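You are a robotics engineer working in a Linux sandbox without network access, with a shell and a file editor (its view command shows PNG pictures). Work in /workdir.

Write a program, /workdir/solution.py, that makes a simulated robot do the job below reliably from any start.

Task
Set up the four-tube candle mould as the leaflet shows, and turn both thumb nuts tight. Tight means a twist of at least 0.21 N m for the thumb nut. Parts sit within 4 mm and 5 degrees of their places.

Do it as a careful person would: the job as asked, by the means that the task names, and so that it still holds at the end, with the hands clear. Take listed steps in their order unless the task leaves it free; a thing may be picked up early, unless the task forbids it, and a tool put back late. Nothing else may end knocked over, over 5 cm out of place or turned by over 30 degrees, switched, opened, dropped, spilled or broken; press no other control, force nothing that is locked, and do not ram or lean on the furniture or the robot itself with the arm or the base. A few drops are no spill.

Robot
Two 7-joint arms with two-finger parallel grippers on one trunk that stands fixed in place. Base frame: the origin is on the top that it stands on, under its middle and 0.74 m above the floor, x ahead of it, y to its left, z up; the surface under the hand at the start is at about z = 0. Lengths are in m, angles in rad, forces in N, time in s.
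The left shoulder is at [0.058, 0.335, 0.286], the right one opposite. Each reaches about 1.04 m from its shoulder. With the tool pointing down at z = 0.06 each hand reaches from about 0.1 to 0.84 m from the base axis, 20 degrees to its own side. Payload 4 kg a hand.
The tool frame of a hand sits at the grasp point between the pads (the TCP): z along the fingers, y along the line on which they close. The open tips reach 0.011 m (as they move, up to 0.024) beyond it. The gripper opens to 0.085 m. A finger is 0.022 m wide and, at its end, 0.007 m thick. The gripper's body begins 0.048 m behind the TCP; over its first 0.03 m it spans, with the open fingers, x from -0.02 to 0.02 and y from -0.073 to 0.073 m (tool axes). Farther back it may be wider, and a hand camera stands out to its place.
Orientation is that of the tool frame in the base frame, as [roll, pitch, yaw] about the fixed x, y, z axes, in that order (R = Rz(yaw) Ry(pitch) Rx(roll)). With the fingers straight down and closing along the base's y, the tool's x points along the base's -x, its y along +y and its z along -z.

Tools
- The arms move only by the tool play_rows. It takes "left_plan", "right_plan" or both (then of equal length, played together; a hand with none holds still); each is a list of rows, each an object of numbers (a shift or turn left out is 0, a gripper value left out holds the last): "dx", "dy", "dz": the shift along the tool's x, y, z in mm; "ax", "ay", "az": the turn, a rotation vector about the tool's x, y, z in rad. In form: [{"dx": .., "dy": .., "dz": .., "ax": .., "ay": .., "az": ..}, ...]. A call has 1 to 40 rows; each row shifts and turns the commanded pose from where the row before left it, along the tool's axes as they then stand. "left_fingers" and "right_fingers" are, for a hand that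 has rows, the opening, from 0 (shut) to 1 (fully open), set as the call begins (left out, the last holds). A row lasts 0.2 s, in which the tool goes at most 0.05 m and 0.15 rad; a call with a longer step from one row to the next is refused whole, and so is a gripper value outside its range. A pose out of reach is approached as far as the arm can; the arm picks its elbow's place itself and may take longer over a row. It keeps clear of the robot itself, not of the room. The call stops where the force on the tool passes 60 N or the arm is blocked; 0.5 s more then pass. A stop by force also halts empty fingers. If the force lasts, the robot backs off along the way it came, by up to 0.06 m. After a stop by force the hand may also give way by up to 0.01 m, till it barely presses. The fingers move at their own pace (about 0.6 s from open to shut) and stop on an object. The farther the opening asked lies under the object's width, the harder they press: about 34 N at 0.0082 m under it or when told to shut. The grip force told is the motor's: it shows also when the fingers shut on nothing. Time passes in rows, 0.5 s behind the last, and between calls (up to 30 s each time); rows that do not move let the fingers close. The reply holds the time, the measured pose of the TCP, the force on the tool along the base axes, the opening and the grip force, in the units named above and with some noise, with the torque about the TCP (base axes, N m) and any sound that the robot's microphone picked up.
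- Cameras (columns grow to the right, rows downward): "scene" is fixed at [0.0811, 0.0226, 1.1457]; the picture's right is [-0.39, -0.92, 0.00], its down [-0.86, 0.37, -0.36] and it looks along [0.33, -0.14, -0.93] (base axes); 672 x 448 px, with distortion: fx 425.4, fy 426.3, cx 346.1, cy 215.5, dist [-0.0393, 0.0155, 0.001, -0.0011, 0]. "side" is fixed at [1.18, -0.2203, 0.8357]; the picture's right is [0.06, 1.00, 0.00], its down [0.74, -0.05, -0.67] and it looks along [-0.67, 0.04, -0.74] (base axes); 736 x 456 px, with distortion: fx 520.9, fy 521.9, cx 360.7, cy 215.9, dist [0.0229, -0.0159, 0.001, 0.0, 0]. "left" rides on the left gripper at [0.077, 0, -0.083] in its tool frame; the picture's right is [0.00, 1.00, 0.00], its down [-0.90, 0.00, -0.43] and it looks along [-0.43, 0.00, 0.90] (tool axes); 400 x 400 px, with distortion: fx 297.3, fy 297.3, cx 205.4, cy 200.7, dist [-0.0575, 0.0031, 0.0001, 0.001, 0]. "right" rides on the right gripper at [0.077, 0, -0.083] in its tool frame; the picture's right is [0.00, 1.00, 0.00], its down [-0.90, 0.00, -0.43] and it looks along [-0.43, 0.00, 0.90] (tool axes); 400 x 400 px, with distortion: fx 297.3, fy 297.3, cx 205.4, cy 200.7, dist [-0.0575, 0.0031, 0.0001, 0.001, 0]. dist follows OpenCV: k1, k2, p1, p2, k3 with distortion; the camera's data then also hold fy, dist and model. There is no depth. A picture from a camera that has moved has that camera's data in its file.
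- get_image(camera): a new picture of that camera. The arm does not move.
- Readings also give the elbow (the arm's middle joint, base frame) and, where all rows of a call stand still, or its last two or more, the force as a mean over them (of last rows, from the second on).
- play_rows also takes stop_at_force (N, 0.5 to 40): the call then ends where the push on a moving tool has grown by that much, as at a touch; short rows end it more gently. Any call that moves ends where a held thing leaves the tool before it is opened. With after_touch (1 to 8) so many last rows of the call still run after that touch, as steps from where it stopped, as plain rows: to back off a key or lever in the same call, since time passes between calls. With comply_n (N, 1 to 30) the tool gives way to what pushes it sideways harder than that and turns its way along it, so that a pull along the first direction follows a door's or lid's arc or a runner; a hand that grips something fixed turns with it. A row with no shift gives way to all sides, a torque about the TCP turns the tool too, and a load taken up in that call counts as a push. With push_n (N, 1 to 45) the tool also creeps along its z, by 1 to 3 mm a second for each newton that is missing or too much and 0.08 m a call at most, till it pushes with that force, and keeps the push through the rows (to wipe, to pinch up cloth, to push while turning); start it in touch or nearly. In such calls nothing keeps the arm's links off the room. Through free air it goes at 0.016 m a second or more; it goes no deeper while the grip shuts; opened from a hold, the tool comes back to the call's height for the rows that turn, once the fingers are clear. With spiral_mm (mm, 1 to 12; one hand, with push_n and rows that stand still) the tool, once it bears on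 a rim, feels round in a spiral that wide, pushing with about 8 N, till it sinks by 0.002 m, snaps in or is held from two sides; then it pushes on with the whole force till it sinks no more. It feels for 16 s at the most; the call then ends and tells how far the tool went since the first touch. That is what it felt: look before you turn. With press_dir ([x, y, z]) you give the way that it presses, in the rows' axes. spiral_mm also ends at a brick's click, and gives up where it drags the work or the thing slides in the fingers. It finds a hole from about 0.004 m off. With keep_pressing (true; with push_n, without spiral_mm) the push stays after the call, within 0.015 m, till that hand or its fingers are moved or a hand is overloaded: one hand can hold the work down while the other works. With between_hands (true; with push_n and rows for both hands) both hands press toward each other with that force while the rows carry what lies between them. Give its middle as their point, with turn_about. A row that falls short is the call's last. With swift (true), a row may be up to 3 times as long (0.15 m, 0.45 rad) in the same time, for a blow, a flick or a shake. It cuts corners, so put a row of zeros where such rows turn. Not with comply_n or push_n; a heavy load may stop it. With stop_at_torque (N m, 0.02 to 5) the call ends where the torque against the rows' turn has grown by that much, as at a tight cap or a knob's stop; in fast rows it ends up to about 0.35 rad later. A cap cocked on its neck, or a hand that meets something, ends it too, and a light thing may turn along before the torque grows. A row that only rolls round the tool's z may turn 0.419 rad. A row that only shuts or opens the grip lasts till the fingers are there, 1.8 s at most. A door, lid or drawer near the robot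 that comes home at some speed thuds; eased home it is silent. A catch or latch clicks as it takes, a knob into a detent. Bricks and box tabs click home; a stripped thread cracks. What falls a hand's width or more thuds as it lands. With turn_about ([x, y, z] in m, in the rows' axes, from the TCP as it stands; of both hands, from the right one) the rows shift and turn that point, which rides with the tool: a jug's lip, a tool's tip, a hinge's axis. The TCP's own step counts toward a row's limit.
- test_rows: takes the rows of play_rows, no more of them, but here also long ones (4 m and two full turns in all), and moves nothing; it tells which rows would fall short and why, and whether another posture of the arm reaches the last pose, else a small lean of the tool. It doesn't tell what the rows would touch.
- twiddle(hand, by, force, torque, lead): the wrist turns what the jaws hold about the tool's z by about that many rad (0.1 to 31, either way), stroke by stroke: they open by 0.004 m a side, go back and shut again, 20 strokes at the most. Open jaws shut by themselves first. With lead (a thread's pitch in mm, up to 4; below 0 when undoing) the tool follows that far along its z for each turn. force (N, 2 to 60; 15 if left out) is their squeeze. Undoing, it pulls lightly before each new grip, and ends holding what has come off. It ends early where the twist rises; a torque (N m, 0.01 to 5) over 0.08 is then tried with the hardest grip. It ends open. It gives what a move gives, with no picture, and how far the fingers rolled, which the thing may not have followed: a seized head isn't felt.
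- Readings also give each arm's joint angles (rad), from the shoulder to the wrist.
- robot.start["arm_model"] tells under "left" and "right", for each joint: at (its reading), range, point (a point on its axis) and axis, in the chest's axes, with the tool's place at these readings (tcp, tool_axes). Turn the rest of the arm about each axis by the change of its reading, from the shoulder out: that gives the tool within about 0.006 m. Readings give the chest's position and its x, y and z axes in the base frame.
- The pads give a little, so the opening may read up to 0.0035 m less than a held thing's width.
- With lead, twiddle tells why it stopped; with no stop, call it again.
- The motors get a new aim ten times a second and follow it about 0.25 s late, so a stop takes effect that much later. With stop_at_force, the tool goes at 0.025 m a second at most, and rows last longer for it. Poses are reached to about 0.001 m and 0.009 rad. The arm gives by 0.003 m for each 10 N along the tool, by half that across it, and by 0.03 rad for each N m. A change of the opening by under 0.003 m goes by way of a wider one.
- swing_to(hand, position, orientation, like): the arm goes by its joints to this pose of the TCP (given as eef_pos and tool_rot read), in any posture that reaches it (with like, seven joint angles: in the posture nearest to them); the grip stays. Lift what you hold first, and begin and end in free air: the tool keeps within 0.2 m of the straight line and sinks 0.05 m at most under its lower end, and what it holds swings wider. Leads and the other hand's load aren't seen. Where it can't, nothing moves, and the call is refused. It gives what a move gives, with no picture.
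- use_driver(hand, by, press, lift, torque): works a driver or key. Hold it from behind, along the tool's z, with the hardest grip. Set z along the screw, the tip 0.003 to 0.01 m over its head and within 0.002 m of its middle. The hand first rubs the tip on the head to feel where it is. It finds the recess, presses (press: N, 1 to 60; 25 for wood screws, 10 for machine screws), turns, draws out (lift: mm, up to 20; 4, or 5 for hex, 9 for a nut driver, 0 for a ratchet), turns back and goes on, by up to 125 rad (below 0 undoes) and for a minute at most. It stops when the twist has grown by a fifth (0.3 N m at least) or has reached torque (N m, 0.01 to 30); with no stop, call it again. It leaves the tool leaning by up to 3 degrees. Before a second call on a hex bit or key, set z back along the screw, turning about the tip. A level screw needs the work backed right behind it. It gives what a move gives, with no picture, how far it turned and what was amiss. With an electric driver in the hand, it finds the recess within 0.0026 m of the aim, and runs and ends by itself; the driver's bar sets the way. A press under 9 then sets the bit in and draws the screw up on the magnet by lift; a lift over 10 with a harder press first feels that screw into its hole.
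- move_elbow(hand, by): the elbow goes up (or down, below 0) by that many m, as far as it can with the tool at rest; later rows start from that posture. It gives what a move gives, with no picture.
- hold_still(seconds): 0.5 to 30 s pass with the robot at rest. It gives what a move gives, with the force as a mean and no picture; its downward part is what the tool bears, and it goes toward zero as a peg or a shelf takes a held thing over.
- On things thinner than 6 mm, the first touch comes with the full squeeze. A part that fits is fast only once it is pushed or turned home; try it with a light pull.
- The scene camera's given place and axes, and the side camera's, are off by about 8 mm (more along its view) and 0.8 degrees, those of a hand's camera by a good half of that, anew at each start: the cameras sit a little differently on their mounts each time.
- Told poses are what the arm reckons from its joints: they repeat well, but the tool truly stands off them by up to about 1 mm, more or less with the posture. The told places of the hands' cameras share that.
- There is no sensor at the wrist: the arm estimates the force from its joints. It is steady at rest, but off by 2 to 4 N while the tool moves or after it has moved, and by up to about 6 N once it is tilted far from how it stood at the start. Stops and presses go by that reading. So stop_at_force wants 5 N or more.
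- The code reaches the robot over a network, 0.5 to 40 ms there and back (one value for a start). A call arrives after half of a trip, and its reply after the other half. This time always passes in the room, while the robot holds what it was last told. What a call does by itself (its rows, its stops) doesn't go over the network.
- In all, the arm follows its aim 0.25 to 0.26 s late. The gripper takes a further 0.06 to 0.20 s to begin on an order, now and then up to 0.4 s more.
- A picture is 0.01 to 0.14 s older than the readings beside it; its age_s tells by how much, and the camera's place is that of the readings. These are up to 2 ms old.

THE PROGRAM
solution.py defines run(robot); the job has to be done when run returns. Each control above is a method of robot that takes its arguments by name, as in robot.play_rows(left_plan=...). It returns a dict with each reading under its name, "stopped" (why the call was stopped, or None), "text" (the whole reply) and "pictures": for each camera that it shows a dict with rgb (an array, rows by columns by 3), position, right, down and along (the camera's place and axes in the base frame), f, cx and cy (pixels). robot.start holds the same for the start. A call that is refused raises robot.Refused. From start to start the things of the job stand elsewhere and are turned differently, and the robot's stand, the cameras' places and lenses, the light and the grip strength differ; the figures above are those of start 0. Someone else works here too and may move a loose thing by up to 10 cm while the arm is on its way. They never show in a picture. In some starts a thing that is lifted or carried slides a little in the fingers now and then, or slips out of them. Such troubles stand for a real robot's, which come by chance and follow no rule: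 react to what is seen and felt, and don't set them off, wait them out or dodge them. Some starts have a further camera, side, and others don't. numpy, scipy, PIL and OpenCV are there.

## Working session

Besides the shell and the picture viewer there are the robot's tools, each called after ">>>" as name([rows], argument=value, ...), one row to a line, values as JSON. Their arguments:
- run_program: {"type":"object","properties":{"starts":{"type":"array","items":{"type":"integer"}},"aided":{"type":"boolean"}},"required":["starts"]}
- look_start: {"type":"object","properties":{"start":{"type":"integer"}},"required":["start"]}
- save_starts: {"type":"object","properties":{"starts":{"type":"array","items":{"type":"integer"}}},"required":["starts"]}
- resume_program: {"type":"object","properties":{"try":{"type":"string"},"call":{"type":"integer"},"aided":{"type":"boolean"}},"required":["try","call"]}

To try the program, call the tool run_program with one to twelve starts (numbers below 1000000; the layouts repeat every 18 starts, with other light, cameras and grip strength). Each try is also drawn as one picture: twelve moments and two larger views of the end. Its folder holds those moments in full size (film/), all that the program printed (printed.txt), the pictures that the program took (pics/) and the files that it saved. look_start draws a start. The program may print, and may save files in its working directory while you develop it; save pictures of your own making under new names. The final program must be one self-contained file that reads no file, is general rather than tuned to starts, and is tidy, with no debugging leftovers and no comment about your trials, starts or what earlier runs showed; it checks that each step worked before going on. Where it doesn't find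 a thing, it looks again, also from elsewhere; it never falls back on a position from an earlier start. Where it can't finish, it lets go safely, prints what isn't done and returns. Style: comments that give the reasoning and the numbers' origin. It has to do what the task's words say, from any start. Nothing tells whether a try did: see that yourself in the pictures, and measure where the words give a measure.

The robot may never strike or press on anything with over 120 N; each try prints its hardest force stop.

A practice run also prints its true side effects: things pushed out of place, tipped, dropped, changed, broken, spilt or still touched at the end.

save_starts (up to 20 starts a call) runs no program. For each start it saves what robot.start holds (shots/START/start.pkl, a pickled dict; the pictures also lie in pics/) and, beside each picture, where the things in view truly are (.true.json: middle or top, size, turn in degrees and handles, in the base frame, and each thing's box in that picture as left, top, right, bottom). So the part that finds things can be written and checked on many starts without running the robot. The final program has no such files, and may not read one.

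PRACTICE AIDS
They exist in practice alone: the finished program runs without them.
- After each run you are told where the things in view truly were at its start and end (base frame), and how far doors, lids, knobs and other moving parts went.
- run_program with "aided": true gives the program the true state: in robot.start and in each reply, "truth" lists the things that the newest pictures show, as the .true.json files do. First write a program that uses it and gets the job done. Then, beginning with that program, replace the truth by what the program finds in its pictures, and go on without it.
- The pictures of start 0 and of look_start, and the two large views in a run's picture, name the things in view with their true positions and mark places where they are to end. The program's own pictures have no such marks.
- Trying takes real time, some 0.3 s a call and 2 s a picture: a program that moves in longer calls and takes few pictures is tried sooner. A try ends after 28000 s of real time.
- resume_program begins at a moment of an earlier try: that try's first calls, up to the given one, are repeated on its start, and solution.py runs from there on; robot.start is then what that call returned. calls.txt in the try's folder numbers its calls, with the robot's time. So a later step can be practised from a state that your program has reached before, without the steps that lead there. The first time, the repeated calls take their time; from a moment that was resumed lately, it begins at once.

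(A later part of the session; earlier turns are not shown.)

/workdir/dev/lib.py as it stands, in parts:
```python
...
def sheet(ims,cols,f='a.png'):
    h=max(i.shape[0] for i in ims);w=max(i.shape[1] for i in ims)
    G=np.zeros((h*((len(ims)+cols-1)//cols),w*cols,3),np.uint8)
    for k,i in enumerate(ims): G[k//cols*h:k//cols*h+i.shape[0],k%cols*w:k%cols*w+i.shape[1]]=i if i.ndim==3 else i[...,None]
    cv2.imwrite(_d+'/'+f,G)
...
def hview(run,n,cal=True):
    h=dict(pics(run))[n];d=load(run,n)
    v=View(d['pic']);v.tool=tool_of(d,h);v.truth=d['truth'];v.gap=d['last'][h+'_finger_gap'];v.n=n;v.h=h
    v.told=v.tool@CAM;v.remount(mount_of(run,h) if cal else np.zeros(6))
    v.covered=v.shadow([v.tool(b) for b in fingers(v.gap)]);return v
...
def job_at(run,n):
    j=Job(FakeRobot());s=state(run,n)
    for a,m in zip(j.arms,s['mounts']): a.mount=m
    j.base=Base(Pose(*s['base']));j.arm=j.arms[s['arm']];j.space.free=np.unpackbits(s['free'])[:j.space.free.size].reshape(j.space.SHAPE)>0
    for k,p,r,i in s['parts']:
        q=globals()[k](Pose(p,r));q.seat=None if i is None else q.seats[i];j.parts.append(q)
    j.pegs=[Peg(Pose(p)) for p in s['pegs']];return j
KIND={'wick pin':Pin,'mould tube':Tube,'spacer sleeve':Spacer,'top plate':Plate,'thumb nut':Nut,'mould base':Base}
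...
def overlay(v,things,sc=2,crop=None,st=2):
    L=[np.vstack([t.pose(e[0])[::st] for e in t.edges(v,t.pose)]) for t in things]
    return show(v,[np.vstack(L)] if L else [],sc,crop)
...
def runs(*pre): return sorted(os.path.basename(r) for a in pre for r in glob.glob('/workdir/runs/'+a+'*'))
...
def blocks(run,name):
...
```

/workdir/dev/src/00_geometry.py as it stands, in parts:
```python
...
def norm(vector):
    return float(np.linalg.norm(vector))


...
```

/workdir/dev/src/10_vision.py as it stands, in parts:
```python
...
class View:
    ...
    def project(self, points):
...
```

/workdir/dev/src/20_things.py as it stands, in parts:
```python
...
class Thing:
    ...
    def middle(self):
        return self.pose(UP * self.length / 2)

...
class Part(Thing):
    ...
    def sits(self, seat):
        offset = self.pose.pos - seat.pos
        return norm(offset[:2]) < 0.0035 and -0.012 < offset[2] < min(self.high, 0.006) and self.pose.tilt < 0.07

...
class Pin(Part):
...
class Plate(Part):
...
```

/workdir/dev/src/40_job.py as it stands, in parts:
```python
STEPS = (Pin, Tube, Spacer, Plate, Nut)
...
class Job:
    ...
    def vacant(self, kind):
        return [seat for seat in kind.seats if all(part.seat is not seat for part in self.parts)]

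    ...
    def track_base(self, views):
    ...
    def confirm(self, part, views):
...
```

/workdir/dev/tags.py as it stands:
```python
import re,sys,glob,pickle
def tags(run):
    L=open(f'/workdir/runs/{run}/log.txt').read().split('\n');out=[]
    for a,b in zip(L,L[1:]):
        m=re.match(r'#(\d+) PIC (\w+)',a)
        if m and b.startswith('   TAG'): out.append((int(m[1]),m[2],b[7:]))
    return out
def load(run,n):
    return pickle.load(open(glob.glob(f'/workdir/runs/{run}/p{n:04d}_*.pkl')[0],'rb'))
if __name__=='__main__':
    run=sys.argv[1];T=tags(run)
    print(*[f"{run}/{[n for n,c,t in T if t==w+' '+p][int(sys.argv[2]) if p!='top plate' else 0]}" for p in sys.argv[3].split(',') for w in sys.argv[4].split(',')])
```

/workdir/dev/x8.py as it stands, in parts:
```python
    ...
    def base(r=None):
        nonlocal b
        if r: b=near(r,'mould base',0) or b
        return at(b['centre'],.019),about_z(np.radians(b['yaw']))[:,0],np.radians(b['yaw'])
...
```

>>> run_program(starts=[312,313,314,315,316,317,306,308], aided=true)

```text
start 312: the program ran to its end; ended at 2451 s after 1154 calls; force stops 0; side effects: none; picture: runs/024_start312/film.png
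truly, at the start (base frame, m): mould base middle [0.438, 0.0, 0.082], turned -131.0 degrees; wick pin middle [0.699, -0.094, 0.083], turned 143.0 degrees; mould tube middle [0.778, -0.155, 0.069], turned 143.0 degrees; wick pin middle [0.659, -0.147, 0.083], turned 143.0 degrees; mould tube middle [0.738, -0.207, 0.069], turned 143.0 degrees; wick pin middle [0.619, -0.199, 0.083], turned 143.0 degrees; mould tube middle [0.698, -0.26, 0.069], turned 143.0 degrees; wick pin middle [0.579, -0.251, 0.083], turned 143.0 degrees; mould tube middle [0.658, -0.312, 0.069], turned 143.0 degrees; top plate middle [0.241, 0.156, 0.03], turned -138.0 degrees; spacer sleeve middle [0.155, 0.214, 0.068], turned 132.0 degrees; spacer sleeve middle [0.103, 0.167, 0.068], turned 132.0 degrees; thumb nut middle [0.353, 0.126, 0.008], turned 63.0 degrees; thumb nut middle [0.261, -0.005, 0.008], turned 133.0 degrees; stock carton middle [0.077, -0.789, 0.311], turned 136.0 degrees; pan board middle [0.197, 0.204, 0.012], turned 132.0 degrees
truly, at the end (base frame, m): mould base middle [0.438, 0.0, 0.082], turned -131.0 degrees; wick pin middle [0.426, -0.015, 0.081], turned 151.0 degrees; mould tube middle [0.426, -0.015, 0.083], turned 170.0 degrees; wick pin middle [0.401, -0.043, 0.081], turned 168.0 degrees; mould tube middle [0.401, -0.044, 0.083], turned 170.0 degrees; wick pin middle [0.476, 0.043, 0.081], turned -166.0 degrees; mould tube middle [0.475, 0.043, 0.083], turned -172.0 degrees; wick pin middle [0.451, 0.014, 0.081], turned -55.0 degrees; mould tube middle [0.451, 0.013, 0.083], turned 79.0 degrees; top plate middle [0.381, 0.04, 0.009], turned -130.0 degrees; spacer sleeve middle [0.516, 0.089, 0.078], turned 69.0 degrees; spacer sleeve middle [0.362,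 -0.089, 0.078], turned -89.0 degrees; thumb nut middle [0.353, 0.126, 0.008], turned 63.0 degrees; thumb nut middle [0.302, -0.052, 0.014], turned -31.0 degrees; tube board middle [0.686, -0.209, 0.012], turned 143.0 degrees; mould leaflet middle [0.293, -0.246, 0.133], turned 141.0 degrees
Looking again: the wick pin is not between the fingers.
Looking again: the tube is not between the fingers.
Looking again: the tube is not between the fingers.
Looking again: drop.
Looking again: the top plate is not between the fingers.
Looking again: the top plate is not between the fingers.
Looking again: the top plate is not between the fingers.
Looking again: the top plate is not between the fingers.
Looking again: the top plate is not between the fingers.
Trying once more: too many attempts at a top plate.
Looking again: the top plate is not between the fingers.
Looking again: the top plate is not between the fingers.
Looking again: the top plate is not between the fingers.
Looking again: the top plate is not between the fingers.
Looking again: the top plate is not between the fingers.
Looking again: the top plate is not between the fingers.
Stopped: too many attempts at a top plate.
Not done: 1 x top plate not in place, 2 x thumb nut not in place, 2 x thumb nut not tight.

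start 313: the program ran to its end; ended at 926 s after 521 calls; force stops 0; side effects: none; picture: runs/024_start313/film.png
truly, at the start (base frame, m): mould base middle [0.427, -0.09, 0.082], turned -54.0 degrees; wick pin middle [0.74, -0.136, 0.083], turned 145.0 degrees; mould tube middle [0.822, -0.194, 0.069], turned 145.0 degrees; wick pin middle [0.702, -0.19, 0.083], turned 145.0 degrees; mould tube middle [0.784, -0.248, 0.069], turned 145.0 degrees; wick pin middle [0.664, -0.244, 0.083], turned 145.0 degrees; mould tube middle [0.746, -0.302, 0.069], turned 145.0 degrees; wick pin middle [0.626, -0.298, 0.083], turned 145.0 degrees; mould tube middle [0.708, -0.356, 0.069], turned 145.0 degrees; top plate middle [0.311, 0.213, 0.03], turned -128.0 degrees; spacer sleeve middle [0.217, 0.255, 0.068], turned 142.0 degrees; spacer sleeve middle [0.173, 0.2, 0.068], turned 142.0 degrees; thumb nut middle [0.174, 0.316, 0.017], turned 106.0 degrees; thumb nut middle [0.32, 0.06, 0.008], turned 86.0 degrees; stock carton middle [0.077, -0.789, 0.311], turned 136.0 degrees; pan board middle [0.26, 0.253, 0.012], turned 142.0 degrees
truly, at the end (base frame, m): mould base middle [0.427, -0.09, 0.082], turned -54.0 degrees; wick pin middle [0.46, -0.136, 0.081], turned -69.0 degrees; mould tube middle [0.459, -0.136, 0.083], turned 107.0 degrees; wick pin middle [0.439, -0.106, 0.081], turned -22.0 degrees; mould tube middle [0.439, -0.106, 0.083], turned 91.0 degrees; wick pin middle [0.393, -0.044, 0.081], turned 46.0 degrees; mould tube middle [0.393, -0.044, 0.083], turned 113.0 degrees; wick pin middle [0.416, -0.075, 0.081], turned 72.0 degrees; mould tube middle [0.415, -0.075, 0.083], turned 112.0 degrees; top plate middle [0.427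, -0.09, 0.145], turned 126.0 degrees; spacer sleeve middle [0.357, 0.005, 0.078], turned 112.0 degrees; spacer sleeve middle [0.497, -0.185, 0.078], turned -151.0 degrees; thumb nut middle [0.358, 0.005, 0.157], turned 123.0 degrees; thumb nut middle [0.497, -0.186, 0.157], turned -2.0 degrees; tube board middle [0.732, -0.252, 0.012], turned 145.0 degrees
Looking again: the tube is not between the fingers.
Looking again: drop.
Looking again: drop.
Not done: 2 x thumb nut not tight.

start 314: the program ran to its end; ended at 904 s after 514 calls; force stops 0; side effects: none; picture: runs/024_start314/film.png
truly, at the start (base frame, m): mould base middle [0.547, 0.044, 0.082], turned 133.0 degrees; wick pin middle [0.74, -0.127, 0.083], turned 129.0 degrees; mould tube middle [0.802, -0.206, 0.069], turned 129.0 degrees; wick pin middle [0.688, -0.169, 0.083], turned 129.0 degrees; mould tube middle [0.751, -0.247, 0.069], turned 129.0 degrees; wick pin middle [0.637, -0.21, 0.083], turned 129.0 degrees; mould tube middle [0.699, -0.288, 0.069], turned 129.0 degrees; wick pin middle [0.585, -0.251, 0.083], turned 129.0 degrees; mould tube middle [0.648, -0.329, 0.069], turned 129.0 degrees; top plate middle [0.326, 0.171, 0.03], turned -142.0 degrees; spacer sleeve middle [0.245, 0.235, 0.068], turned 128.0 degrees; spacer sleeve middle [0.19, 0.192, 0.068], turned 128.0 degrees; thumb nut middle [0.392, -0.066, 0.008], turned 45.0 degrees; thumb nut middle [0.086, 0.183, 0.008], turned 27.0 degrees; stock carton middle [0.077, -0.789, 0.311], turned 136.0 degrees; pan board middle [0.286, 0.223, 0.012], turned 128.0 degrees
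truly, at the end (base frame, m): mould base middle [0.547, 0.044, 0.082], turned 133.0 degrees; wick pin middle [0.534, 0.057, 0.081], turned 148.0 degrees; mould tube middle [0.534, 0.057, 0.083], turned -96.0 degrees; wick pin middle [0.509, 0.086, 0.081], turned 171.0 degrees; mould tube middle [0.509, 0.085, 0.083], turned -118.0 degrees; wick pin middle [0.583, 0.029, 0.082], turned 100.0 degrees; mould tube middle [0.589, 0.03, 0.083], turned 102.0 degrees; wick pin middle [0.586, 0.002, 0.081], turned -146.0 degrees; mould tube middle [0.586, 0.002, 0.083], turned 97.0 degrees; top plate middle [0.547, 0.043, 0.145], turned 133.0 degrees; spacer sleeve middle [0.627, -0.043, 0.078], turned -10.0 degrees; spacer sleeve middle [0.467, 0.13, 0.078], turned 12.0 degrees; thumb nut middle [0.627, -0.043, 0.157], turned 40.0 degrees; thumb nut middle [0.467, 0.13, 0.157], turned 28.0 degrees; tube board middle [0.7, -0.236, 0.012], turned 129.0 degrees
Looking again: drop.
Looking again: drop.
Not done: 2 x thumb nut not tight.

start 315: the program ran to its end; ended at 1742 s after 809 calls; force stops 0; side effects: none; picture: runs/024_start315/film.png
truly, at the start (base frame, m): mould base middle [0.464, -0.077, 0.082], turned 141.0 degrees; wick pin middle [0.747, -0.157, 0.083], turned 140.0 degrees; mould tube middle [0.824, -0.221, 0.069], turned 140.0 degrees; wick pin middle [0.705, -0.208, 0.083], turned 140.0 degrees; mould tube middle [0.782, -0.272, 0.069], turned 140.0 degrees; wick pin middle [0.663, -0.259, 0.083], turned 140.0 degrees; mould tube middle [0.741, -0.323, 0.069], turned 140.0 degrees; wick pin middle [0.621, -0.31, 0.083], turned 140.0 degrees; mould tube middle [0.699, -0.374, 0.069], turned 140.0 degrees; top plate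 middle [0.292, 0.189, 0.03], turned -142.0 degrees; spacer sleeve middle [0.21, 0.253, 0.068], turned 128.0 degrees; spacer sleeve middle [0.155, 0.21, 0.068], turned 128.0 degrees; thumb nut middle [0.354, 0.079, 0.008], turned -1.0 degrees; thumb nut middle [0.579, 0.127, 0.008], turned 90.0 degrees; mould leaflet middle [0.258, -0.213, 0.133], turned 136.0 degrees; pan board middle [0.252, 0.241, 0.012], turned 128.0 degrees
truly, at the end (base frame, m): mould base middle [0.464, -0.077, 0.082], turned 141.0 degrees; wick pin middle [0.508, -0.113, 0.081], turned 78.0 degrees; mould tube middle [0.508, -0.113, 0.083], turned 102.0 degrees; wick pin middle [0.453, -0.072, 0.082], turned -79.0 degrees; mould tube middle [0.456, -0.077, 0.084], turned -78.0 degrees; wick pin middle [0.39, -0.139, 0.01], turned 0.0 degrees; mould tube middle [0.393, -0.142, 0.014], turned 8.0 degrees; wick pin middle [0.479, -0.092, 0.082], turned 124.0 degrees; mould tube middle [0.481, -0.096, 0.084], turned 102.0 degrees; top plate middle [0.441, -0.031, 0.104], turned 119.0 degrees; spacer sleeve middle [0.555, -0.152, 0.078], turned 156.0 degrees; spacer sleeve middle [0.373, -0.003, 0.078], turned 156.0 degrees; thumb nut middle [0.358, 0.07, 0.008], turned 16.0 degrees; thumb nut middle [0.579, 0.127, 0.008], turned 90.0 degrees; tube board middle [0.731, -0.272, 0.012], turned 140.0 degrees
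Looking again: drop.
Looking again: drop.
Looking again: the top plate cannot be taken as it lies.
Looking again: the top plate cannot be taken as it lies.
Looking again: the top plate cannot be taken as it lies.
Trying once more: no top plate is to be seen.
Looking again: the top plate cannot be taken as it lies.
Looking again: the top plate cannot be taken as it lies.
Stopped: no top plate is to be seen.
Not done: 1 x top plate not in place, 2 x thumb nut not in place, 2 x thumb nut not tight.

start 316: the program ran to its end; ended at 2811 s after 1239 calls; force stops 0; side effects: none; picture: runs/024_start316/film.png
truly, at the start (base frame, m): mould base middle [0.406, 0.033, 0.082], turned 35.0 degrees; wick pin middle [0.732, -0.129, 0.083], turned 136.0 degrees; mould tube middle [0.804, -0.198, 0.069], turned 136.0 degrees; wick pin middle [0.687, -0.177, 0.083], turned 136.0 degrees; mould tube middle [0.759, -0.246, 0.069], turned 136.0 degrees; wick pin middle [0.641, -0.224, 0.083], turned 136.0 degrees; mould tube middle [0.713, -0.294, 0.069], turned 136.0 degrees; wick pin middle [0.595, -0.272, 0.083], turned 136.0 degrees; mould tube middle [0.667, -0.341, 0.069], turned 136.0 degrees; top plate middle [0.28, 0.168, 0.03], turned -140.0 degrees; spacer sleeve middle [0.197, 0.228, 0.068], turned 130.0 degrees; spacer sleeve middle [0.143, 0.183, 0.068], turned 130.0 degrees; thumb nut middle [0.22, 0.308, 0.017], turned 79.0 degrees; thumb nut middle [0.156, 0.291, 0.017], turned 68.0 degrees; mould leaflet middle [0.281, -0.244, 0.133], turned 134.0 degrees; pan board middle [0.238, 0.218, 0.012], turned 130.0 degrees
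truly, at the end (base frame, m): mould base middle [0.406, 0.032, 0.082], turned 35.0 degrees; wick pin middle [0.421, 0.043, 0.081], turned 170.0 degrees; mould tube middle [0.421, 0.042, 0.083], turned 171.0 degrees; wick pin middle [0.391, 0.021, 0.081], turned -77.0 degrees; mould tube middle [0.391, 0.021, 0.083], turned -31.0 degrees; wick pin middle [0.36, -0.001, 0.081], turned -7.0 degrees; mould tube middle [0.36, -0.001, 0.083], turned 14.0 degrees; wick pin middle [0.452, 0.065, 0.081], turned 64.0 degrees; mould tube middle [0.452, 0.066, 0.083], turned -137.0 degrees; top plate middle [0.36, 0.083, 0.009], turned -145.0 degrees; spacer sleeve middle [0.502, 0.101, 0.078], turned 143.0 degrees; spacer sleeve middle [0.31, -0.036, 0.078], turned -105.0 degrees; thumb nut middle [0.22, 0.308, 0.017], turned 79.0 degrees; thumb nut middle [0.156, 0.291, 0.017], turned 68.0 degrees; tube board middle [0.707, -0.242, 0.012], turned 136.0 degrees
Looking again: drop.
Looking again: the top plate is not between the fingers.
Looking again: the top plate is not between the fingers.
Looking again: the top plate is not between the fingers.
Looking again: the top plate is not between the fingers.
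Looking again: the top plate is not where it was seen.
Trying once more: too many attempts at a top plate.
Looking again: the top plate is not between the fingers.
Looking again: the top plate is not between the fingers.
Looking again: the top plate is not between the fingers.
Looking again: the top plate is not between the fingers.
Looking again: the top plate is not between the fingers.
Looking again: the top plate is not between the fingers.
Stopped: too many attempts at a top plate.
Not done: 1 x top plate not in place, 2 x thumb nut not in place, 2 x thumb nut not tight.

start 317: the program ran to its end; ended at 877 s after 493 calls; force stops 0; side effects: none; picture: runs/024_start317/film.png
truly, at the start (base frame, m): mould base middle [0.5, -0.032, 0.082], turned 76.0 degrees; wick pin middle [0.756, -0.13, 0.083], turned 131.0 degrees; mould tube middle [0.822, -0.205, 0.069], turned 131.0 degrees; wick pin middle [0.706, -0.174, 0.083], turned 131.0 degrees; mould tube middle [0.772, -0.249, 0.069], turned 131.0 degrees; wick pin middle [0.657, -0.217, 0.083], turned 131.0 degrees; mould tube middle [0.723, -0.292, 0.069], turned 131.0 degrees; wick pin middle [0.607, -0.261, 0.083], turned 131.0 degrees; mould tube middle [0.673, -0.336, 0.069], turned 131.0 degrees; top plate middle [0.311, 0.177, 0.03], turned -135.0 degrees; spacer sleeve middle [0.223, 0.23, 0.068], turned 135.0 degrees; spacer sleeve middle [0.173, 0.18, 0.068], turned 135.0 degrees; thumb nut middle [0.189, 0.389, 0.008], turned -29.0 degrees; thumb nut middle [0.498, 0.18, 0.008], turned 143.0 degrees; pan board middle [0.265, 0.223, 0.012], turned 135.0 degrees; stock carton middle [0.077, -0.789, 0.311], turned 136.0 degrees
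truly, at the end (base frame, m): mould base middle [0.5, -0.032, 0.082], turned 76.0 degrees; wick pin middle [0.486, -0.087, 0.081], turned -107.0 degrees; mould tube middle [0.486, -0.087, 0.083], turned -175.0 degrees; wick pin middle [0.504, -0.014, 0.081], turned 162.0 degrees; mould tube middle [0.504, -0.014, 0.083], turned -175.0 degrees; wick pin middle [0.514, 0.023, 0.081], turned -174.0 degrees; mould tube middle [0.514, 0.023, 0.083], turned -135.0 degrees; wick pin middle [0.495, -0.051, 0.081], turned 116.0 degrees; mould tube middle [0.495, -0.051, 0.083], turned -131.0 degrees; top plate middle [0.5, -0.032, 0.145], turned -104.0 degrees; spacer sleeve middle [0.47, -0.146, 0.078], turned -149.0 degrees; spacer sleeve middle [0.528, 0.083, 0.078], turned 121.0 degrees; thumb nut middle [0.528, 0.083, 0.157], turned -17.0 degrees; thumb nut middle [0.471, -0.146, 0.157], turned -42.0 degrees; tube board middle [0.721, -0.24, 0.012], turned 131.0 degrees
Looking again: drop.
Looking again: drop.
Not done: 2 x thumb nut not tight.

start 306: the program ran to its end; ended at 922 s after 525 calls; force stops 0; side effects: none; picture: runs/024_start306/film.png
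truly, at the start (base frame, m): mould base middle [0.501, 0.004, 0.082], turned 31.0 degrees; wick pin middle [0.762, -0.145, 0.083], turned 131.0 degrees; mould tube middle [0.827, -0.22, 0.069], turned 131.0 degrees; wick pin middle [0.712, -0.188, 0.083], turned 131.0 degrees; mould tube middle [0.777, -0.263, 0.069], turned 131.0 degrees; wick pin middle [0.662, -0.231, 0.083], turned 131.0 degrees; mould tube middle [0.727, -0.306, 0.069], turned 131.0 degrees; wick pin middle [0.612, -0.274, 0.083], turned 131.0 degrees; mould tube middle [0.677, -0.349, 0.069], turned 131.0 degrees; top plate middle [0.284, 0.18, 0.03], turned -144.0 degrees; spacer sleeve middle [0.206, 0.247, 0.068], turned 126.0 degrees; spacer sleeve middle [0.149, 0.206, 0.068], turned 126.0 degrees; thumb nut middle [0.33, 0.315, 0.017], turned 170.0 degrees; thumb nut middle [0.502, 0.174, 0.008], turned 146.0 degrees; stock carton middle [0.077, -0.789, 0.311], turned 136.0 degrees; pan board middle [0.246, 0.233, 0.012], turned 126.0 degrees
truly, at the end (base frame, m): mould base middle [0.501, 0.004, 0.082], turned 31.0 degrees; wick pin middle [0.485, -0.006, 0.081], turned -132.0 degrees; mould tube middle [0.519, 0.014, 0.083], turned 162.0 degrees; wick pin middle [0.452, -0.025, 0.081], turned 116.0 degrees; mould tube middle [0.485, -0.006, 0.083], turned 164.0 degrees; wick pin middle [0.55, 0.033, 0.081], turned -153.0 degrees; mould tube middle [0.452, -0.025, 0.083], turned 139.0 degrees; wick pin middle [0.518, 0.014, 0.081], turned -153.0 degrees; mould tube middle [0.55, 0.033, 0.083], turned -167.0 degrees; top plate middle [0.501, 0.004, 0.145], turned -149.0 degrees; spacer sleeve middle [0.604, 0.064, 0.078], turned 97.0 degrees; spacer sleeve middle [0.4, -0.055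, 0.078], turned -149.0 degrees; thumb nut middle [0.603, 0.064, 0.157], turned 159.0 degrees; thumb nut middle [0.4, -0.056, 0.157], turned -26.0 degrees; tube board middle [0.726, -0.255, 0.012], turned 131.0 degrees; mould leaflet middle [0.294, -0.239, 0.133], turned 143.0 degrees
Looking again: the wick pin is not between the fingers.
Looking again: drop.
Looking again: drop.
Not done: 2 x thumb nut not tight.

start 308: the program ran to its end; ended at 895 s after 503 calls; force stops 0; side effects: none; picture: runs/024_start308/film.png
truly, at the start (base frame, m): mould base middle [0.447, 0.003, 0.082], turned -136.0 degrees; wick pin middle [0.771, -0.138, 0.083], turned 135.0 degrees; mould tube middle [0.842, -0.208, 0.069], turned 135.0 degrees; wick pin middle [0.724, -0.184, 0.083], turned 135.0 degrees; mould tube middle [0.795, -0.255, 0.069], turned 135.0 degrees; wick pin middle [0.678, -0.231, 0.083], turned 135.0 degrees; mould tube middle [0.748, -0.302, 0.069], turned 135.0 degrees; wick pin middle [0.631, -0.278, 0.083], turned 135.0 degrees; mould tube middle [0.702, -0.348, 0.069], turned 135.0 degrees; top plate middle [0.297, 0.191, 0.03], turned -133.0 degrees; spacer sleeve middle [0.207, 0.241, 0.068], turned 137.0 degrees; spacer sleeve middle [0.159, 0.19, 0.068], turned 137.0 degrees; thumb nut middle [0.252, 0.021, 0.008], turned 173.0 degrees; thumb nut middle [0.499, 0.194, 0.008], turned -3.0 degrees; mould leaflet middle [0.215, -0.18, 0.133], turned 133.0 degrees; pan board middle [0.25, 0.236, 0.012], turned 137.0 degrees
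truly, at the end (base frame, m): mould base middle [0.447, 0.003, 0.082], turned -136.0 degrees; wick pin middle [0.46, 0.016, 0.081], turned 149.0 degrees; mould tube middle [0.46, 0.015, 0.083], turned 179.0 degrees; wick pin middle [0.433, -0.011, 0.081], turned -91.0 degrees; mould tube middle [0.433, -0.012, 0.083], turned 179.0 degrees; wick pin middle [0.406, -0.036, 0.081], turned 66.0 degrees; mould tube middle [0.406, -0.036, 0.083], turned -114.0 degrees; wick pin middle [0.489, 0.042, 0.081], turned 178.0 degrees; mould tube middle [0.488, 0.042, 0.083], turned -158.0 degrees; top plate middle [0.447, 0.003, 0.145], turned -137.0 degrees; spacer sleeve middle [0.532, 0.084, 0.078], turned 90.0 degrees; spacer sleeve middle [0.362, -0.079, 0.078], turned -146.0 degrees; thumb nut middle [0.532, 0.084, 0.157], turned 60.0 degrees; thumb nut middle [0.362, -0.079, 0.157], turned -160.0 degrees; tube board middle [0.743, -0.25, 0.012], turned 135.0 degrees
Looking again: drop.
Looking again: drop.
Not done: 2 x thumb nut not tight.
```

```bash
cd /workdir/dev; cat sg; cat tw; grep -n "DROP" ../runs/024_*/log.txt; n=$(grep -n DROP ../runs/024_start312/log.txt | head -1 | cut -d: -f1); sed -n "$n,+70p" ../runs/024_start312/log.txt | grep -v "FIT confirm" | cut -c1-200
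```

```text
#!/bin/bash
# sg RUN from to : compact log between call numbers
awk -v a=$2 -v b=$3 '/^#/{n=substr($1,2)+0} n>=a&&n<=b' /workdir/runs/$1/log.txt | grep -v -e PIC -e "FIT confirm" -e "^      .*tilt 0 q" | sed -e "s/  */ /g; s/ M \[[^]]*\]//; s/ F \[[^]]*\]//; s/stopped in row [0-9]* ([a-z]* hand)/STOP/; s/: the force on the tool changed.*//; s/; the commanded.*//; s/play_ //; s/[a-z]*_fingers/f/; s/stop_at_force/sf/; s/'//g; s/\[ /[/g; s/ \]/]/g; s/ r \[[^]]*\]//; s/ q \[.*\]//" | cut -c1-${4:-130}
#!/bin/bash
for r in "$@"; do echo $r; sed -n '/>> tighten/,$p' /workdir/runs/$r/log.txt | grep -e twidd -e "FIT confirm thumb" -e TROUBLE | sed -e "s/  */ /g; s/ r \[.* g / g /; s/ q \[.*\] fingers//; s/'//g; s/lead: 1.25, //; s/the twist at the wrist//; s/.*FIT confirm thumb nut \(q [0-9.]*\) at \[.* \([0-9.]*\) *\] d .*ttilt/     \1 z \2 true/" | cut -c1-130; done
../runs/024_start306/log.txt:612:DROP top plate 0.13072618632202795
../runs/024_start306/log.txt:720:DROP top plate 0
../runs/024_start308/log.txt:555:DROP top plate 0.1286274507460032
../runs/024_start308/log.txt:675:DROP top plate 0.3799614071294669
../runs/024_start312/log.txt:761:DROP top plate 0.646327183497364
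../runs/024_start313/log.txt:619:DROP top plate 0.7444344924151051
../runs/024_start313/log.txt:693:DROP top plate 0
../runs/024_start314/log.txt:547:DROP top plate 0.3648992267545871
../runs/024_start314/log.txt:616:DROP top plate 0.06626342741894761
../runs/024_start315/log.txt:562:DROP top plate 0.5271546757462493
../runs/024_start315/log.txt:629:DROP top plate 0.25361183056693315
../runs/024_start316/log.txt:567:DROP top plate 0.6359164525504494
../runs/024_start317/log.txt:551:DROP top plate 0.21085046976922242
../runs/024_start317/log.txt:668:DROP top plate 0
DROP top plate 0.646327183497364
#425 [732] play_ r {'right_fingers': 0.779, 'n': 3} p [368.2  55.6 218.9] r [ 3.138 -0.002  0.812] F [-1.1  1.3 -0.1] M [-0.23 -0.19  0.01] g 66.5 0.0 heard: thud
#426 [735] hold_ r {'seconds': 2} p [368.2  55.6 218.9] r [ 3.138 -0.002  0.812] F [-0.7  0.4 -0.3] M [-0.08 -0.16 -0.02] g 66.5 0.1
#427 PIC scene
!! TROUBLE install drop
>> recover top plate 
>> let_go
#428 [736] play_ r {'right_fingers': 0.947, 'n': 3} p [368.1  55.5 218.9] r [ 3.138 -0.002  0.812] F [-0.6  0.5 -1. ] M [-0.09 -0.11  0.06] g 80.5 0.0
>> survey [0.368 0.055 0.212]
#429 [738] swing r {} p [277.8  70.5 346.9] r [ 2.883 -0.34   0.983] F [ 1.   1.9 -2.3] M [-0.13 -0.02 -0.29] g 80.5 0.0 q [ 1.05  0.18 -0.31  1.63  0.46  1.15 -0.56]
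#430 PIC right
#431 [741] swing r {} p [424.1 126.1 346.2] r [-3.14   0.049  0.895] F [-1.   1.2 -1.4] M [-0.31 -0.25  0.06] g 80.5 0.0 q [ 0.81  0.78 -0.29  0.59  0.2   1.84 -0.08]
#432 PIC right
#433 [745] swing r {} p [402.7 -28.6 346.4] r [-2.887 -0.338  0.81 ] F [ 0.1  0.9 -0.4] M [ 0.   -0.02 -0.12] g 80.5 0.0 q [ 0.45  0.16 -0.04  1.64 -0.38  1.13  0.49]
#434 PIC right
   FIT track_base mould base q 0.77 at [436.9   0.4   0. ] d [-1.6  0.1  0. ] tilt 0.0 err [-1.1  0.4  0. ] ttilt 0.0 dyaw 0.51
<< survey cpu 8.9 
      top plate [378.  39.   1.] tilt 1 q 0.92 err [-1.   0.5  1.2] ttilt 0.0 dyaw 0.17
      thumb nut [301. -54.   9.] tilt 0 q 0.77 err [-0.9  0.1  2.5] ttilt 180.0 z 14 yaw -30
      thumb nut [352. 126.   0.] tilt 0 q 0.74 err [-1.3  0.3 -0.5] ttilt 0.0 z 8 yaw 63
>> install top plate 
>> plan top plate 
<< plan cpu 0.2 ('right', 'pick tilt 0.07 yaw 2.46 h 0.019')
>> fetch right top plate 
#435 [757] swing r {} p [376.9  40.  219.2] r [-3.135  0.066  2.468] F [-0.2  1.5 -0.5] M [-0.35 -0.11  0.1 ] g 80.5 0.1 q [ 0.71  0.52 -0.31  1.48  0.24  1.18  1.4 ]
#436 [759] play_ r {'right_fingers': 0.365, 'n': 3} p [376.9  39.8 219.3] r [-3.135  0.066  2.468] F [-0.3  1.8 -0.7] M [-0.38 -0.18  0.12] g 30.8 0.0
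#437 PIC right
   FIT fetch top plate q 0.98 at [378.5  39.3   1.2] d [ 0.6 -0.2 -0. ] tilt 0.8 err [-0.4  0.3  1.2] ttilt 0.0 dyaw 0.16
#438 [761] play_ r {'n': 8} p [378.1  40.2  55.4] r [-3.135  0.066  2.468] F [ 0.1  2.  -1.8] M [-0.29 -0.09  0.19] g 30.8 0.0
#439 PIC right
   FIT fetch top plate q 0.88 at [378.7  39.8   1.2] d [ 0.3  0.5 -0. ] tilt 0.8 err [-0.2  0.8  1.2] ttilt 0.0 dyaw -0.15
#440 [762] play_ r {'n': 2} p [378.2  41.   55.8] r [-3.134  0.066  2.459] F [-0.2 -0.2 -1.8] M [ 0.04 -0.14  0.14] g 30.8 0.1
#441 [765] play_ r {'stop_at_force': 7, 'n': 8} p [378.   41.1  24.7] r [-3.134  0.066  2.459] F [-1.7  0.7  1.1] M [-0.15 -0.27  0.14] g 30.4 0.1 stopped in row 8 (right hand): the force on the tool 
#442 [765] play_ r {'n': 1} p [378.2  41.   26.7] r [-3.134  0.066  2.459] F [-2.4  2.1 -1.8] M [-0.35 -0.43  0.1 ] g 30.8 0.0
#443 [767] play_ r {'right_fingers': 0.0, 'n': 3} p [378.2  41.   26.6] r [-3.134  0.066  2.459] F [-1.8  1.4 -2.1] M [-0.31 -0.39  0.02] g 8.0 42.0
#444 [768] play_ r {'n': 1} p [378.2  41.   26.6] r [-3.135  0.068  2.459] F [-2.5  1.4 -1.5] M [-0.25 -0.36 -0.02] g 8.0 41.7
!! TROUBLE fetch the top plate is not between the fingers
!! TROUBLE install the top plate is not between the fingers
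>> recover top plate 
>> let_go
#445 [769] play_ r {'right_fingers': 0.259, 'n': 3} p [378.2  41.   26.6] r [-3.134  0.066  2.459] F [-2.5  1.5 -2.2] M [-0.29 -0.34  0.1 ] g 21.7 0.1
```

```bash
cd /workdir/dev; for s in 312 316; do grep -B4 "TROUBLE fetch the top plate" ../runs/024_start$s/log.txt | grep -e "'n': 1}" -e stop_at | sed 's/ r \[[^]]*\]//; s/ M \[[^]]*\]//' | cut -c1-130 | tail -12; echo; done; for s in 313 317 306 308 314; do echo $s; sed -n '/DROP/,$p' ../runs/024_start$s/log.txt | grep -e "^      top plate" -e "<< plan cpu" -e DROP -e hand_over | head -12 | cut -c1-150; done
```

```text
#779 [1554] play_ r {'n': 1} p [378.8  40.3  26.4] F [-0.1  1.5 -2.1] g 30.8 0.0
#781 [1556] play_ r {'n': 1} p [378.8  40.4  26.4] F [-1.6  1.7 -1.3] g 8.0 41.4
#869 [1770] play_ r {'stop_at_force': 7, 'n': 8} p [379.3  40.2  24.8] F [-2.1  2.6  1.1] g 31.5 0.0 stopped in row 8 (right hand)
#870 [1770] play_ r {'n': 1} p [379.3  39.8  26.3] F [-0.3  1.6 -1.4] g 31.5 0.1
#872 [1773] play_ r {'n': 1} p [379.3  39.8  26.4] F [-0.6  2.  -1.7] g 8.0 41.2
#960 [1986] play_ r {'stop_at_force': 7, 'n': 8} p [378.1  41.   24.5] F [-1.9 -0.5  6. ] g 30.8 0.4
#962 [1988] play_ r {'n': 1} p [378.4  41.6  25.6] F [-2.7  1.6  6.6] g 8.0 41.9
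#1050 [2203] play_ r {'stop_at_force': 7, 'n': 8} p [377.6  40.9  24.8] F [-2.5  1.5  1.9] g 31.1 0.1 stopped in row 8 (right hand
#1051 [2204] play_ r {'n': 1} p [378.9  40.4  26.8] F [-1.8  1.7  0.4] g 31.1 0.1
#1053 [2206] play_ r {'n': 1} p [378.   40.8  26.9] F [-2.3  0.5 -1.1] g 8.0 41.7
#1141 [2419] play_ r {'stop_at_force': 7, 'n': 9} p [377.5  40.9  24.6] F [-1.4  2.3  5.6] g 31.1 0.2
#1143 [2422] play_ r {'n': 1} p [378.5  42.3  25.6] F [0.5 2.6 7.3] g 8.0 42.2

#865 [1908] play_ r {'stop_at_force': 7, 'n': 8} p [358.   84.   24.6] F [-0.7 -1.   0.4] g 30.7 0.2 stopped in row 8 (right hand)
#866 [1908] play_ r {'n': 1} p [357.8  84.1  26.8] F [ 0.  -0.7 -1.8] g 30.7 0.1
#868 [1911] play_ r {'n': 1} p [357.8  84.1  26.8] F [-0.3 -0.3 -2.1] g 7.9 21.8
#985 [2197] play_ r {'stop_at_force': 7, 'n': 7} p [358.1  84.9  24.7] F [ 0.7 -2.5  0.4] g 31.2 0.1 stopped in row 7 (right hand)
#986 [2198] play_ r {'n': 1} p [358.6  84.4  26.6] F [ 0.3 -1.5 -1.4] g 31.6 0.0
#988 [2200] play_ r {'n': 1} p [358.7  84.5  26.6] F [ 0.4 -1.  -1.1] g 7.9 22.0
#1105 [2484] play_ r {'stop_at_force': 7, 'n': 7} p [358.6  84.6  24.6] F [ 0.8 -0.9  0.8] g 31.6 0.0 stopped in row 7 (right hand
#1106 [2484] play_ r {'n': 1} p [358.8  84.9  26.4] F [ 1.5 -0.2 -1.5] g 31.6 0.0
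#1108 [2487] play_ r {'n': 1} p [358.8  84.8  26.4] F [ 1.5 -0.8 -1.1] g 7.9 22.1
#1225 [2768] play_ l {'stop_at_force': 7, 'n': 7} p [389.2 106.5  24.1] F [-0.6  0.5 -0.9] g 31.2 0.0 stopped in row 7 (left hand)
#1226 [2769] play_ l {'n': 1} p [389.2 106.7  26.2] F [ 0.2  0.  -1.2] g 31.2 0.1
#1228 [2771] play_ l {'n': 1} p [389.3 106.7  26.2] F [ 0.8  0.3 -1.7] g 7.9 21.9

313
DROP top plate 0.7444344924151051
      top plate [427. 138.   8.] tilt 7 q 0.96 err [-1.3 -0.   2.3] ttilt 2.0 dyaw 0.09
<< plan cpu 0.2 ('left', 'pick tilt 0.13 yaw -0.50 h 0.015')
DROP top plate 0
      top plate [440. 156.   6.] tilt 3 q 0.98 err [ 0.  -0.3  0.1] ttilt 2.0 dyaw 0.23
      top plate [440. 156.   6.] tilt 3 q 0.98 err [ 0.  -0.3  0.1] ttilt 2.0 dyaw 0.23
<< plan cpu 0.2 ('left', 'pick tilt 0.05 yaw -0.55 h 0.015')
<< plan cpu 0.3 ('right', 'pick tilt 0.22 yaw 1.79 h 0.027')
<< plan cpu 0.2 ('left', 'pick tilt 0.49 yaw -0.42 h 0.027')
317
DROP top plate 0.21085046976922242
      top plate [359. 128.   6.] tilt 11 q 0.95 err [-0.3 -0.3 -0.6] ttilt 12.0 dyaw 0.42
      top plate [359. 128.  10.] tilt 16 q 0.95 err [-0.5 -0.9  3.3] ttilt 12.0 dyaw 0.55
<< plan cpu 0.2 ('right', 'pick tilt 0.29 yaw 0.78 h 0.016')
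DROP top plate 0
      top plate [367. 111.   4.] tilt 5 q 0.97 err [-1.  -0.4 -1.1] ttilt 7.0 dyaw 0.14
      top plate [367. 111.   6.] tilt 14 q 0.96 err [-0.2 -1.   1. ] ttilt 7.0 dyaw 0.20
<< plan cpu 0.2 ('right', 'pick tilt 0.24 yaw 0.93 h 0.017')
<< plan cpu 0.3 ('right', 'pick tilt 0.33 yaw -2.63 h 0.027')
<< plan cpu 0.2 ('right', 'pick tilt 0.50 yaw -0.96 h 0.027')
306
DROP top plate 0.13072618632202795
      top plate [331. 136.   7.] tilt 16 q 0.94 err [2.4 0.4 0.1] ttilt 15.0 dyaw -0.46
      top plate [330. 136.   8.] tilt 16 q 0.96 err [ 2.  -0.   0.6] ttilt 15.0 dyaw -0.30
<< plan cpu 0.2 ('right', 'pick tilt 0.28 yaw 0.62 h 0.017')
DROP top plate 0
      top plate [340. 116.   6.] tilt 7 q 0.97 err [ 2.6 -0.5  0.6] ttilt 7.0 dyaw 0.06
      top plate [339. 116.   6.] tilt 12 q 0.96 err [ 1.9 -1.   0.9] ttilt 7.0 dyaw 0.15
<< plan cpu 0.2 ('right', 'pick tilt 0.21 yaw 0.75 h 0.017')
<< plan cpu 0.3 ('left', 'pick tilt 0.34 yaw -1.99 h 0.027')
<< plan cpu 0.3 ('left', 'pick tilt 0.49 yaw -1.71 h 0.027')
308
DROP top plate 0.1286274507460032
      top plate [317. 168.  20.] tilt 3 q 0.96 err [ 1.3  0.3 -0.9] ttilt 0.0 dyaw -0.40
      top plate [316. 168.  19.] tilt 0 q 0.92 err [ 0.9  0.2 -1.6] ttilt 0.0 dyaw -0.33
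<< plan cpu 0.2 ('right', 'pick tilt 0.00 yaw 0.81 h 0.016')
DROP top plate 0.3799614071294669
      top plate [374.  96.   0.] tilt 0 q 0.96 err [2.1 0.  0. ] ttilt 0.0 dyaw -0.11
<< plan cpu 0.2 ('right', 'pick tilt 0.00 yaw 0.91 h 0.016')
<< plan cpu 0.3 ('right', 'pick tilt 0.33 yaw 0.99 h 0.027')
<< plan cpu 0.4 ('left', 'pick tilt 0.48 yaw -2.40 h 0.027')
314
DROP top plate 0.3648992267545871
      top plate [406. 125.  19.] tilt 0 q 0.97 err [-0.7 -0.4 -0.7] ttilt 1.0 dyaw 0.18
<< plan cpu 0.2 ('right', 'pick tilt 0.08 yaw -3.03 h 0.017')
DROP top plate 0.06626342741894761
      top plate [412.  22.  22.] tilt 176 q 0.98 err [ 0.1 -0.6  1.2] ttilt 178.0 dyaw -0.11
<< plan cpu 0.2 ('right', 'pick tilt 0.07 yaw -0.35 h -0.010')
>> hand_over top plate
<< plan cpu 0.3 ('right', 'pick tilt 0.20 yaw 1.63 h 0.027')
<< plan cpu 0.3 ('left', 'pick tilt 0.35 yaw -1.23 h 0.027')
```

View /workdir/runs/024_start314/film.png

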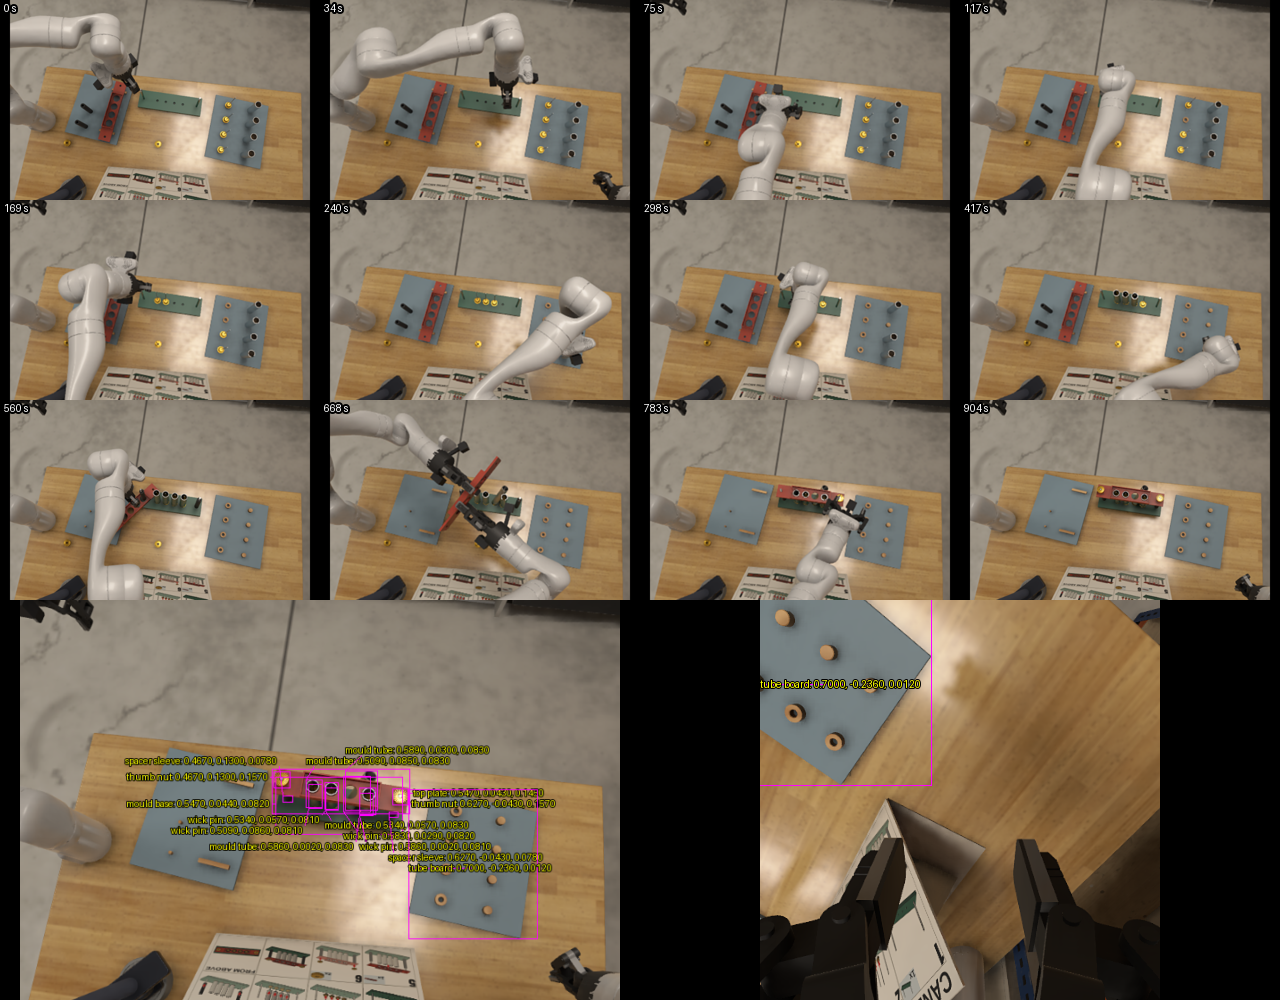

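```bash
cd /workdir/dev; export OMP_NUM_THREADS=1; cat t45.py; cat > t60.py <<'E'
# re-confirm all seated, exposed parts in the inspection pictures
from lib import *
from multiprocessing import Pool
def one(run):
    out=[]
    for N in blocks(run,'inspect'):
        N=N[:3]
        if len(N)<3: continue
        j=job_at(run,N[0]);V=[hview(run,n) for n in N]
        j.parts=[q for q in j.parts if q.seat]
        T=[t for t in V[0].truth or [] if t['name'] in KIND and t['name']!='mould base']
        for K in STEPS:
            for s in j.vacant(K):
                q=K(j.base.pose@s)
                if any(KIND[t['name']] is K and norm(q.middle()-t['centre'])<.009 and t['tilt']<5 for t in T): q.seat=s;j.parts.append(q)
        j.track_base(V)
        for q in j.parts:
            if any(o.seat.pos[2]>q.seat.pos[2] and abs(o.seat.pos[0]-q.seat.pos[0])<o.solids[0][:,0].max() for o in j.parts): continue
            q.pose=j.base.pose@q.seat;ok=j.confirm(q,V) and q.sits(j.base.pose@q.seat);out.append((run,N[0],q.name,q.seat.pos[0],ok,q.score,(q.pose.pos-(j.base.pose@q.seat).pos)*1e3));q.pose=j.base.pose@q.seat
    return out
if __name__=='__main__':
    R=sum(Pool(2).map(one,runs(*sys.argv[1:])),[])
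    for n in sorted({r[2] for r in R}):
        G=[r for r in R if r[2]==n];print(n,len(G),'bad',sum(not r[4] for r in G),'q',np.percentile([r[5] for r in G],[0,1,10,50]),'z',np.percentile([r[6][2] for r in G],[0,1,50,99,100]))
    for r in [r for r in R if not r[4]][:40]: print(r[0],r[1],r[2],r[3],'%.2f'%r[5],r[6])
E
time python t60.py 022 023 024
```

```text
# replay all inspections
from lib import *
from multiprocessing import Pool
import re
def cases(run):
    out=[];cur=None
    for l in open(f'../runs/{run}/log.txt'):
        if l.startswith('>> inspect'): cur=[]
        elif cur is not None and ' PIC ' in l: cur.append(int(l.split()[0][1:]))
        elif cur and 'FIT confirm' in l:
            m=re.match(r'\s*FIT \w+ (.*?) q (\S+) at \[(.*?)\]',l);out.append((run,cur,m[1],np.array(m[3].split(),float)/1e3));cur=None
    return out
def one(a):
    run,N,name,p=a;K=next(k for k in STEPS if k.name==name);j=job_at(run,N[0]);V=[hview(run,n) for n in N];j.views_of=lambda p:V
    seat=min(K.seats,key=lambda s:apart(j.base.pose(s.pos),p));j.parts=[q for q in j.parts if q.seat and q.seat is not seat];q=K(Pose(p))
    try: j.inspect(q,seat);ok=1
    except Trouble: ok=0
    t=min((t for t in V[0].truth if KIND.get(t['name']) is K),key=lambda t:apart(t['centre'],p));r=40 if K is not Plate else 150
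    return name,f'{run[9:]}/{N[0]}',ok,q.score,(q.middle()-t['centre'])*1e3,np.hstack([overlay(v,[q],200/(2*r+1),(v.project(q.pose(UP*q.length*.8*(K is not Pin))),r),3)[:199,:199] for v in V]),q.tint(V)
if __name__=='__main__':
    R=Pool(2).map(one,[c for r in runs(*sys.argv[2:]) for c in cases(r) if sys.argv[1] in c[2]])
    for k in STEPS:
        G=[r for r in R if r[0]==k.name]
        if G: print(k.name,len(G),'q',np.percentile([r[3] for r in G],[0,5,20,50]),'tint',np.percentile([r[6] for r in G],[0,5,20]),'z',np.percentile([r[4][2] for r in G],[0,50,100]),'bad',[(r[1],round(float(r[3]),2)) for r in G if not r[2]])
    sheet([r[5] for r in sorted(R,key=lambda r:r[2:4])[:6]],2)
spacer sleeve 83 bad 2 q [0.03 0.05 0.75 0.82] z [-2.76 -1.6   0.26  2.34  2.82]
thumb nut 257 bad 2 q [0.62 0.63 0.72 0.85] z [-8.44 -7.76 -2.23  5.87  6.47]
top plate 158 bad 4 q [0.   0.48 0.92 0.95] z [0.3  0.61 1.75 3.73 5.06]
tube 495 bad 2 q [0.35 0.52 0.72 0.9 ] z [-1.82 -1.1   0.33  2.53  3.44]
wick pin 449 bad 3 q [0.27 0.78 0.82 0.86] z [-5.38 -3.87 -0.    4.14  6.58]
022_start300 463 thumb nut 0.118 0.86 [-0.05 -0.42  6.22]
022_start303 354 top plate 0.0 0.95 [-0.27  0.13  5.06]
022_start305 272 wick pin 0.019 0.27 [0. 0. 0.]
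022_start308 1341 top plate 0.0 0.94 [-0.27 -0.55  4.13]
022_start310 449 thumb nut -0.118 0.79 [-1.02 -0.14  6.47]
023_start306 599 spacer sleeve 0.118 0.05 [0. 0. 0.]
023_start306 599 spacer sleeve -0.118 0.03 [0. 0. 0.]
023_start306 599 tube -0.057 0.35 [0. 0. 0.]
023_start306 599 tube -0.019 0.43 [0. 0. 0.]
023_start306 686 top plate 0.0 0.00 [-0.63 -0.36  2.32]
023_start306 735 top plate 0.0 0.00 [-0.4  -0.51  1.32]
023_start314 233 wick pin -0.057 0.91 [ 0.71 -0.21  5.5 ]
024_start314 233 wick pin -0.057 0.88 [0.92 0.26 6.58]
real	1m23.618s
user	2m40.075s
sys	0m2.015s
```

```bash
cd /workdir/dev; export OMP_NUM_THREADS=1; python t45.py "" 022 023 024; grep -c "does not sit" ../runs/02[234]*/printed.txt | grep -v ":0"; python - <<'E'
from lib import *
run='022_start305';N=next(b for b in blocks(run,'inspect') if b[0]==272)[:3];j=job_at(run,N[0]);V=[hview(run,n) for n in N]
q=Pin(j.base.pose@Pin.seats[2]);ims=[overlay(v,[q],2,(v.project(q.pose.pos),80)) for v in V]
run='022_start303';N=next(b for b in blocks(run,'inspect') if b[0]==354)[:3];j=job_at(run,N[0]);V=[hview(run,n) for n in N]
q=Plate(j.base.pose@Plate.seats[0]);j.confirm(q,V);ims+=[overlay(v,[q],.8,None) for v in V];print([v.camera.pos for v in V])
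sheet(ims,3)
E
```

```text
wick pin 112 q [0.77 0.82 0.84 0.86] tint [1. 1. 1.] z [-3.72  0.    3.99] bad []
tube 111 q [0.52 0.6  0.81 0.9 ] tint [1. 1. 1.] z [-1.27  0.37  2.69] bad []
spacer sleeve 54 q [0.68 0.72 0.76 0.8 ] tint [0.9  0.91 0.95] z [-1.53  0.04  2.28] bad []
top plate 21 q [0.   0.9  0.93 0.95] tint [0. 1. 1.] z [ 0.58  1.64 13.33] bad [('303/354', 0.95), ('308/1341', 0.93), ('306/599', 0.0)]
thumb nut 138 q [0.63 0.73 0.82 0.87] tint [1. 1. 1.] z [-1.37  1.12  3.88] bad []
../runs/022_start303/printed.txt:1
../runs/022_start308/printed.txt:3
[array([0.51, 0.06, 0.45]), array([ 0.53, -0.1 ,  0.44]), array([ 0.36, -0.09,  0.45])]
```

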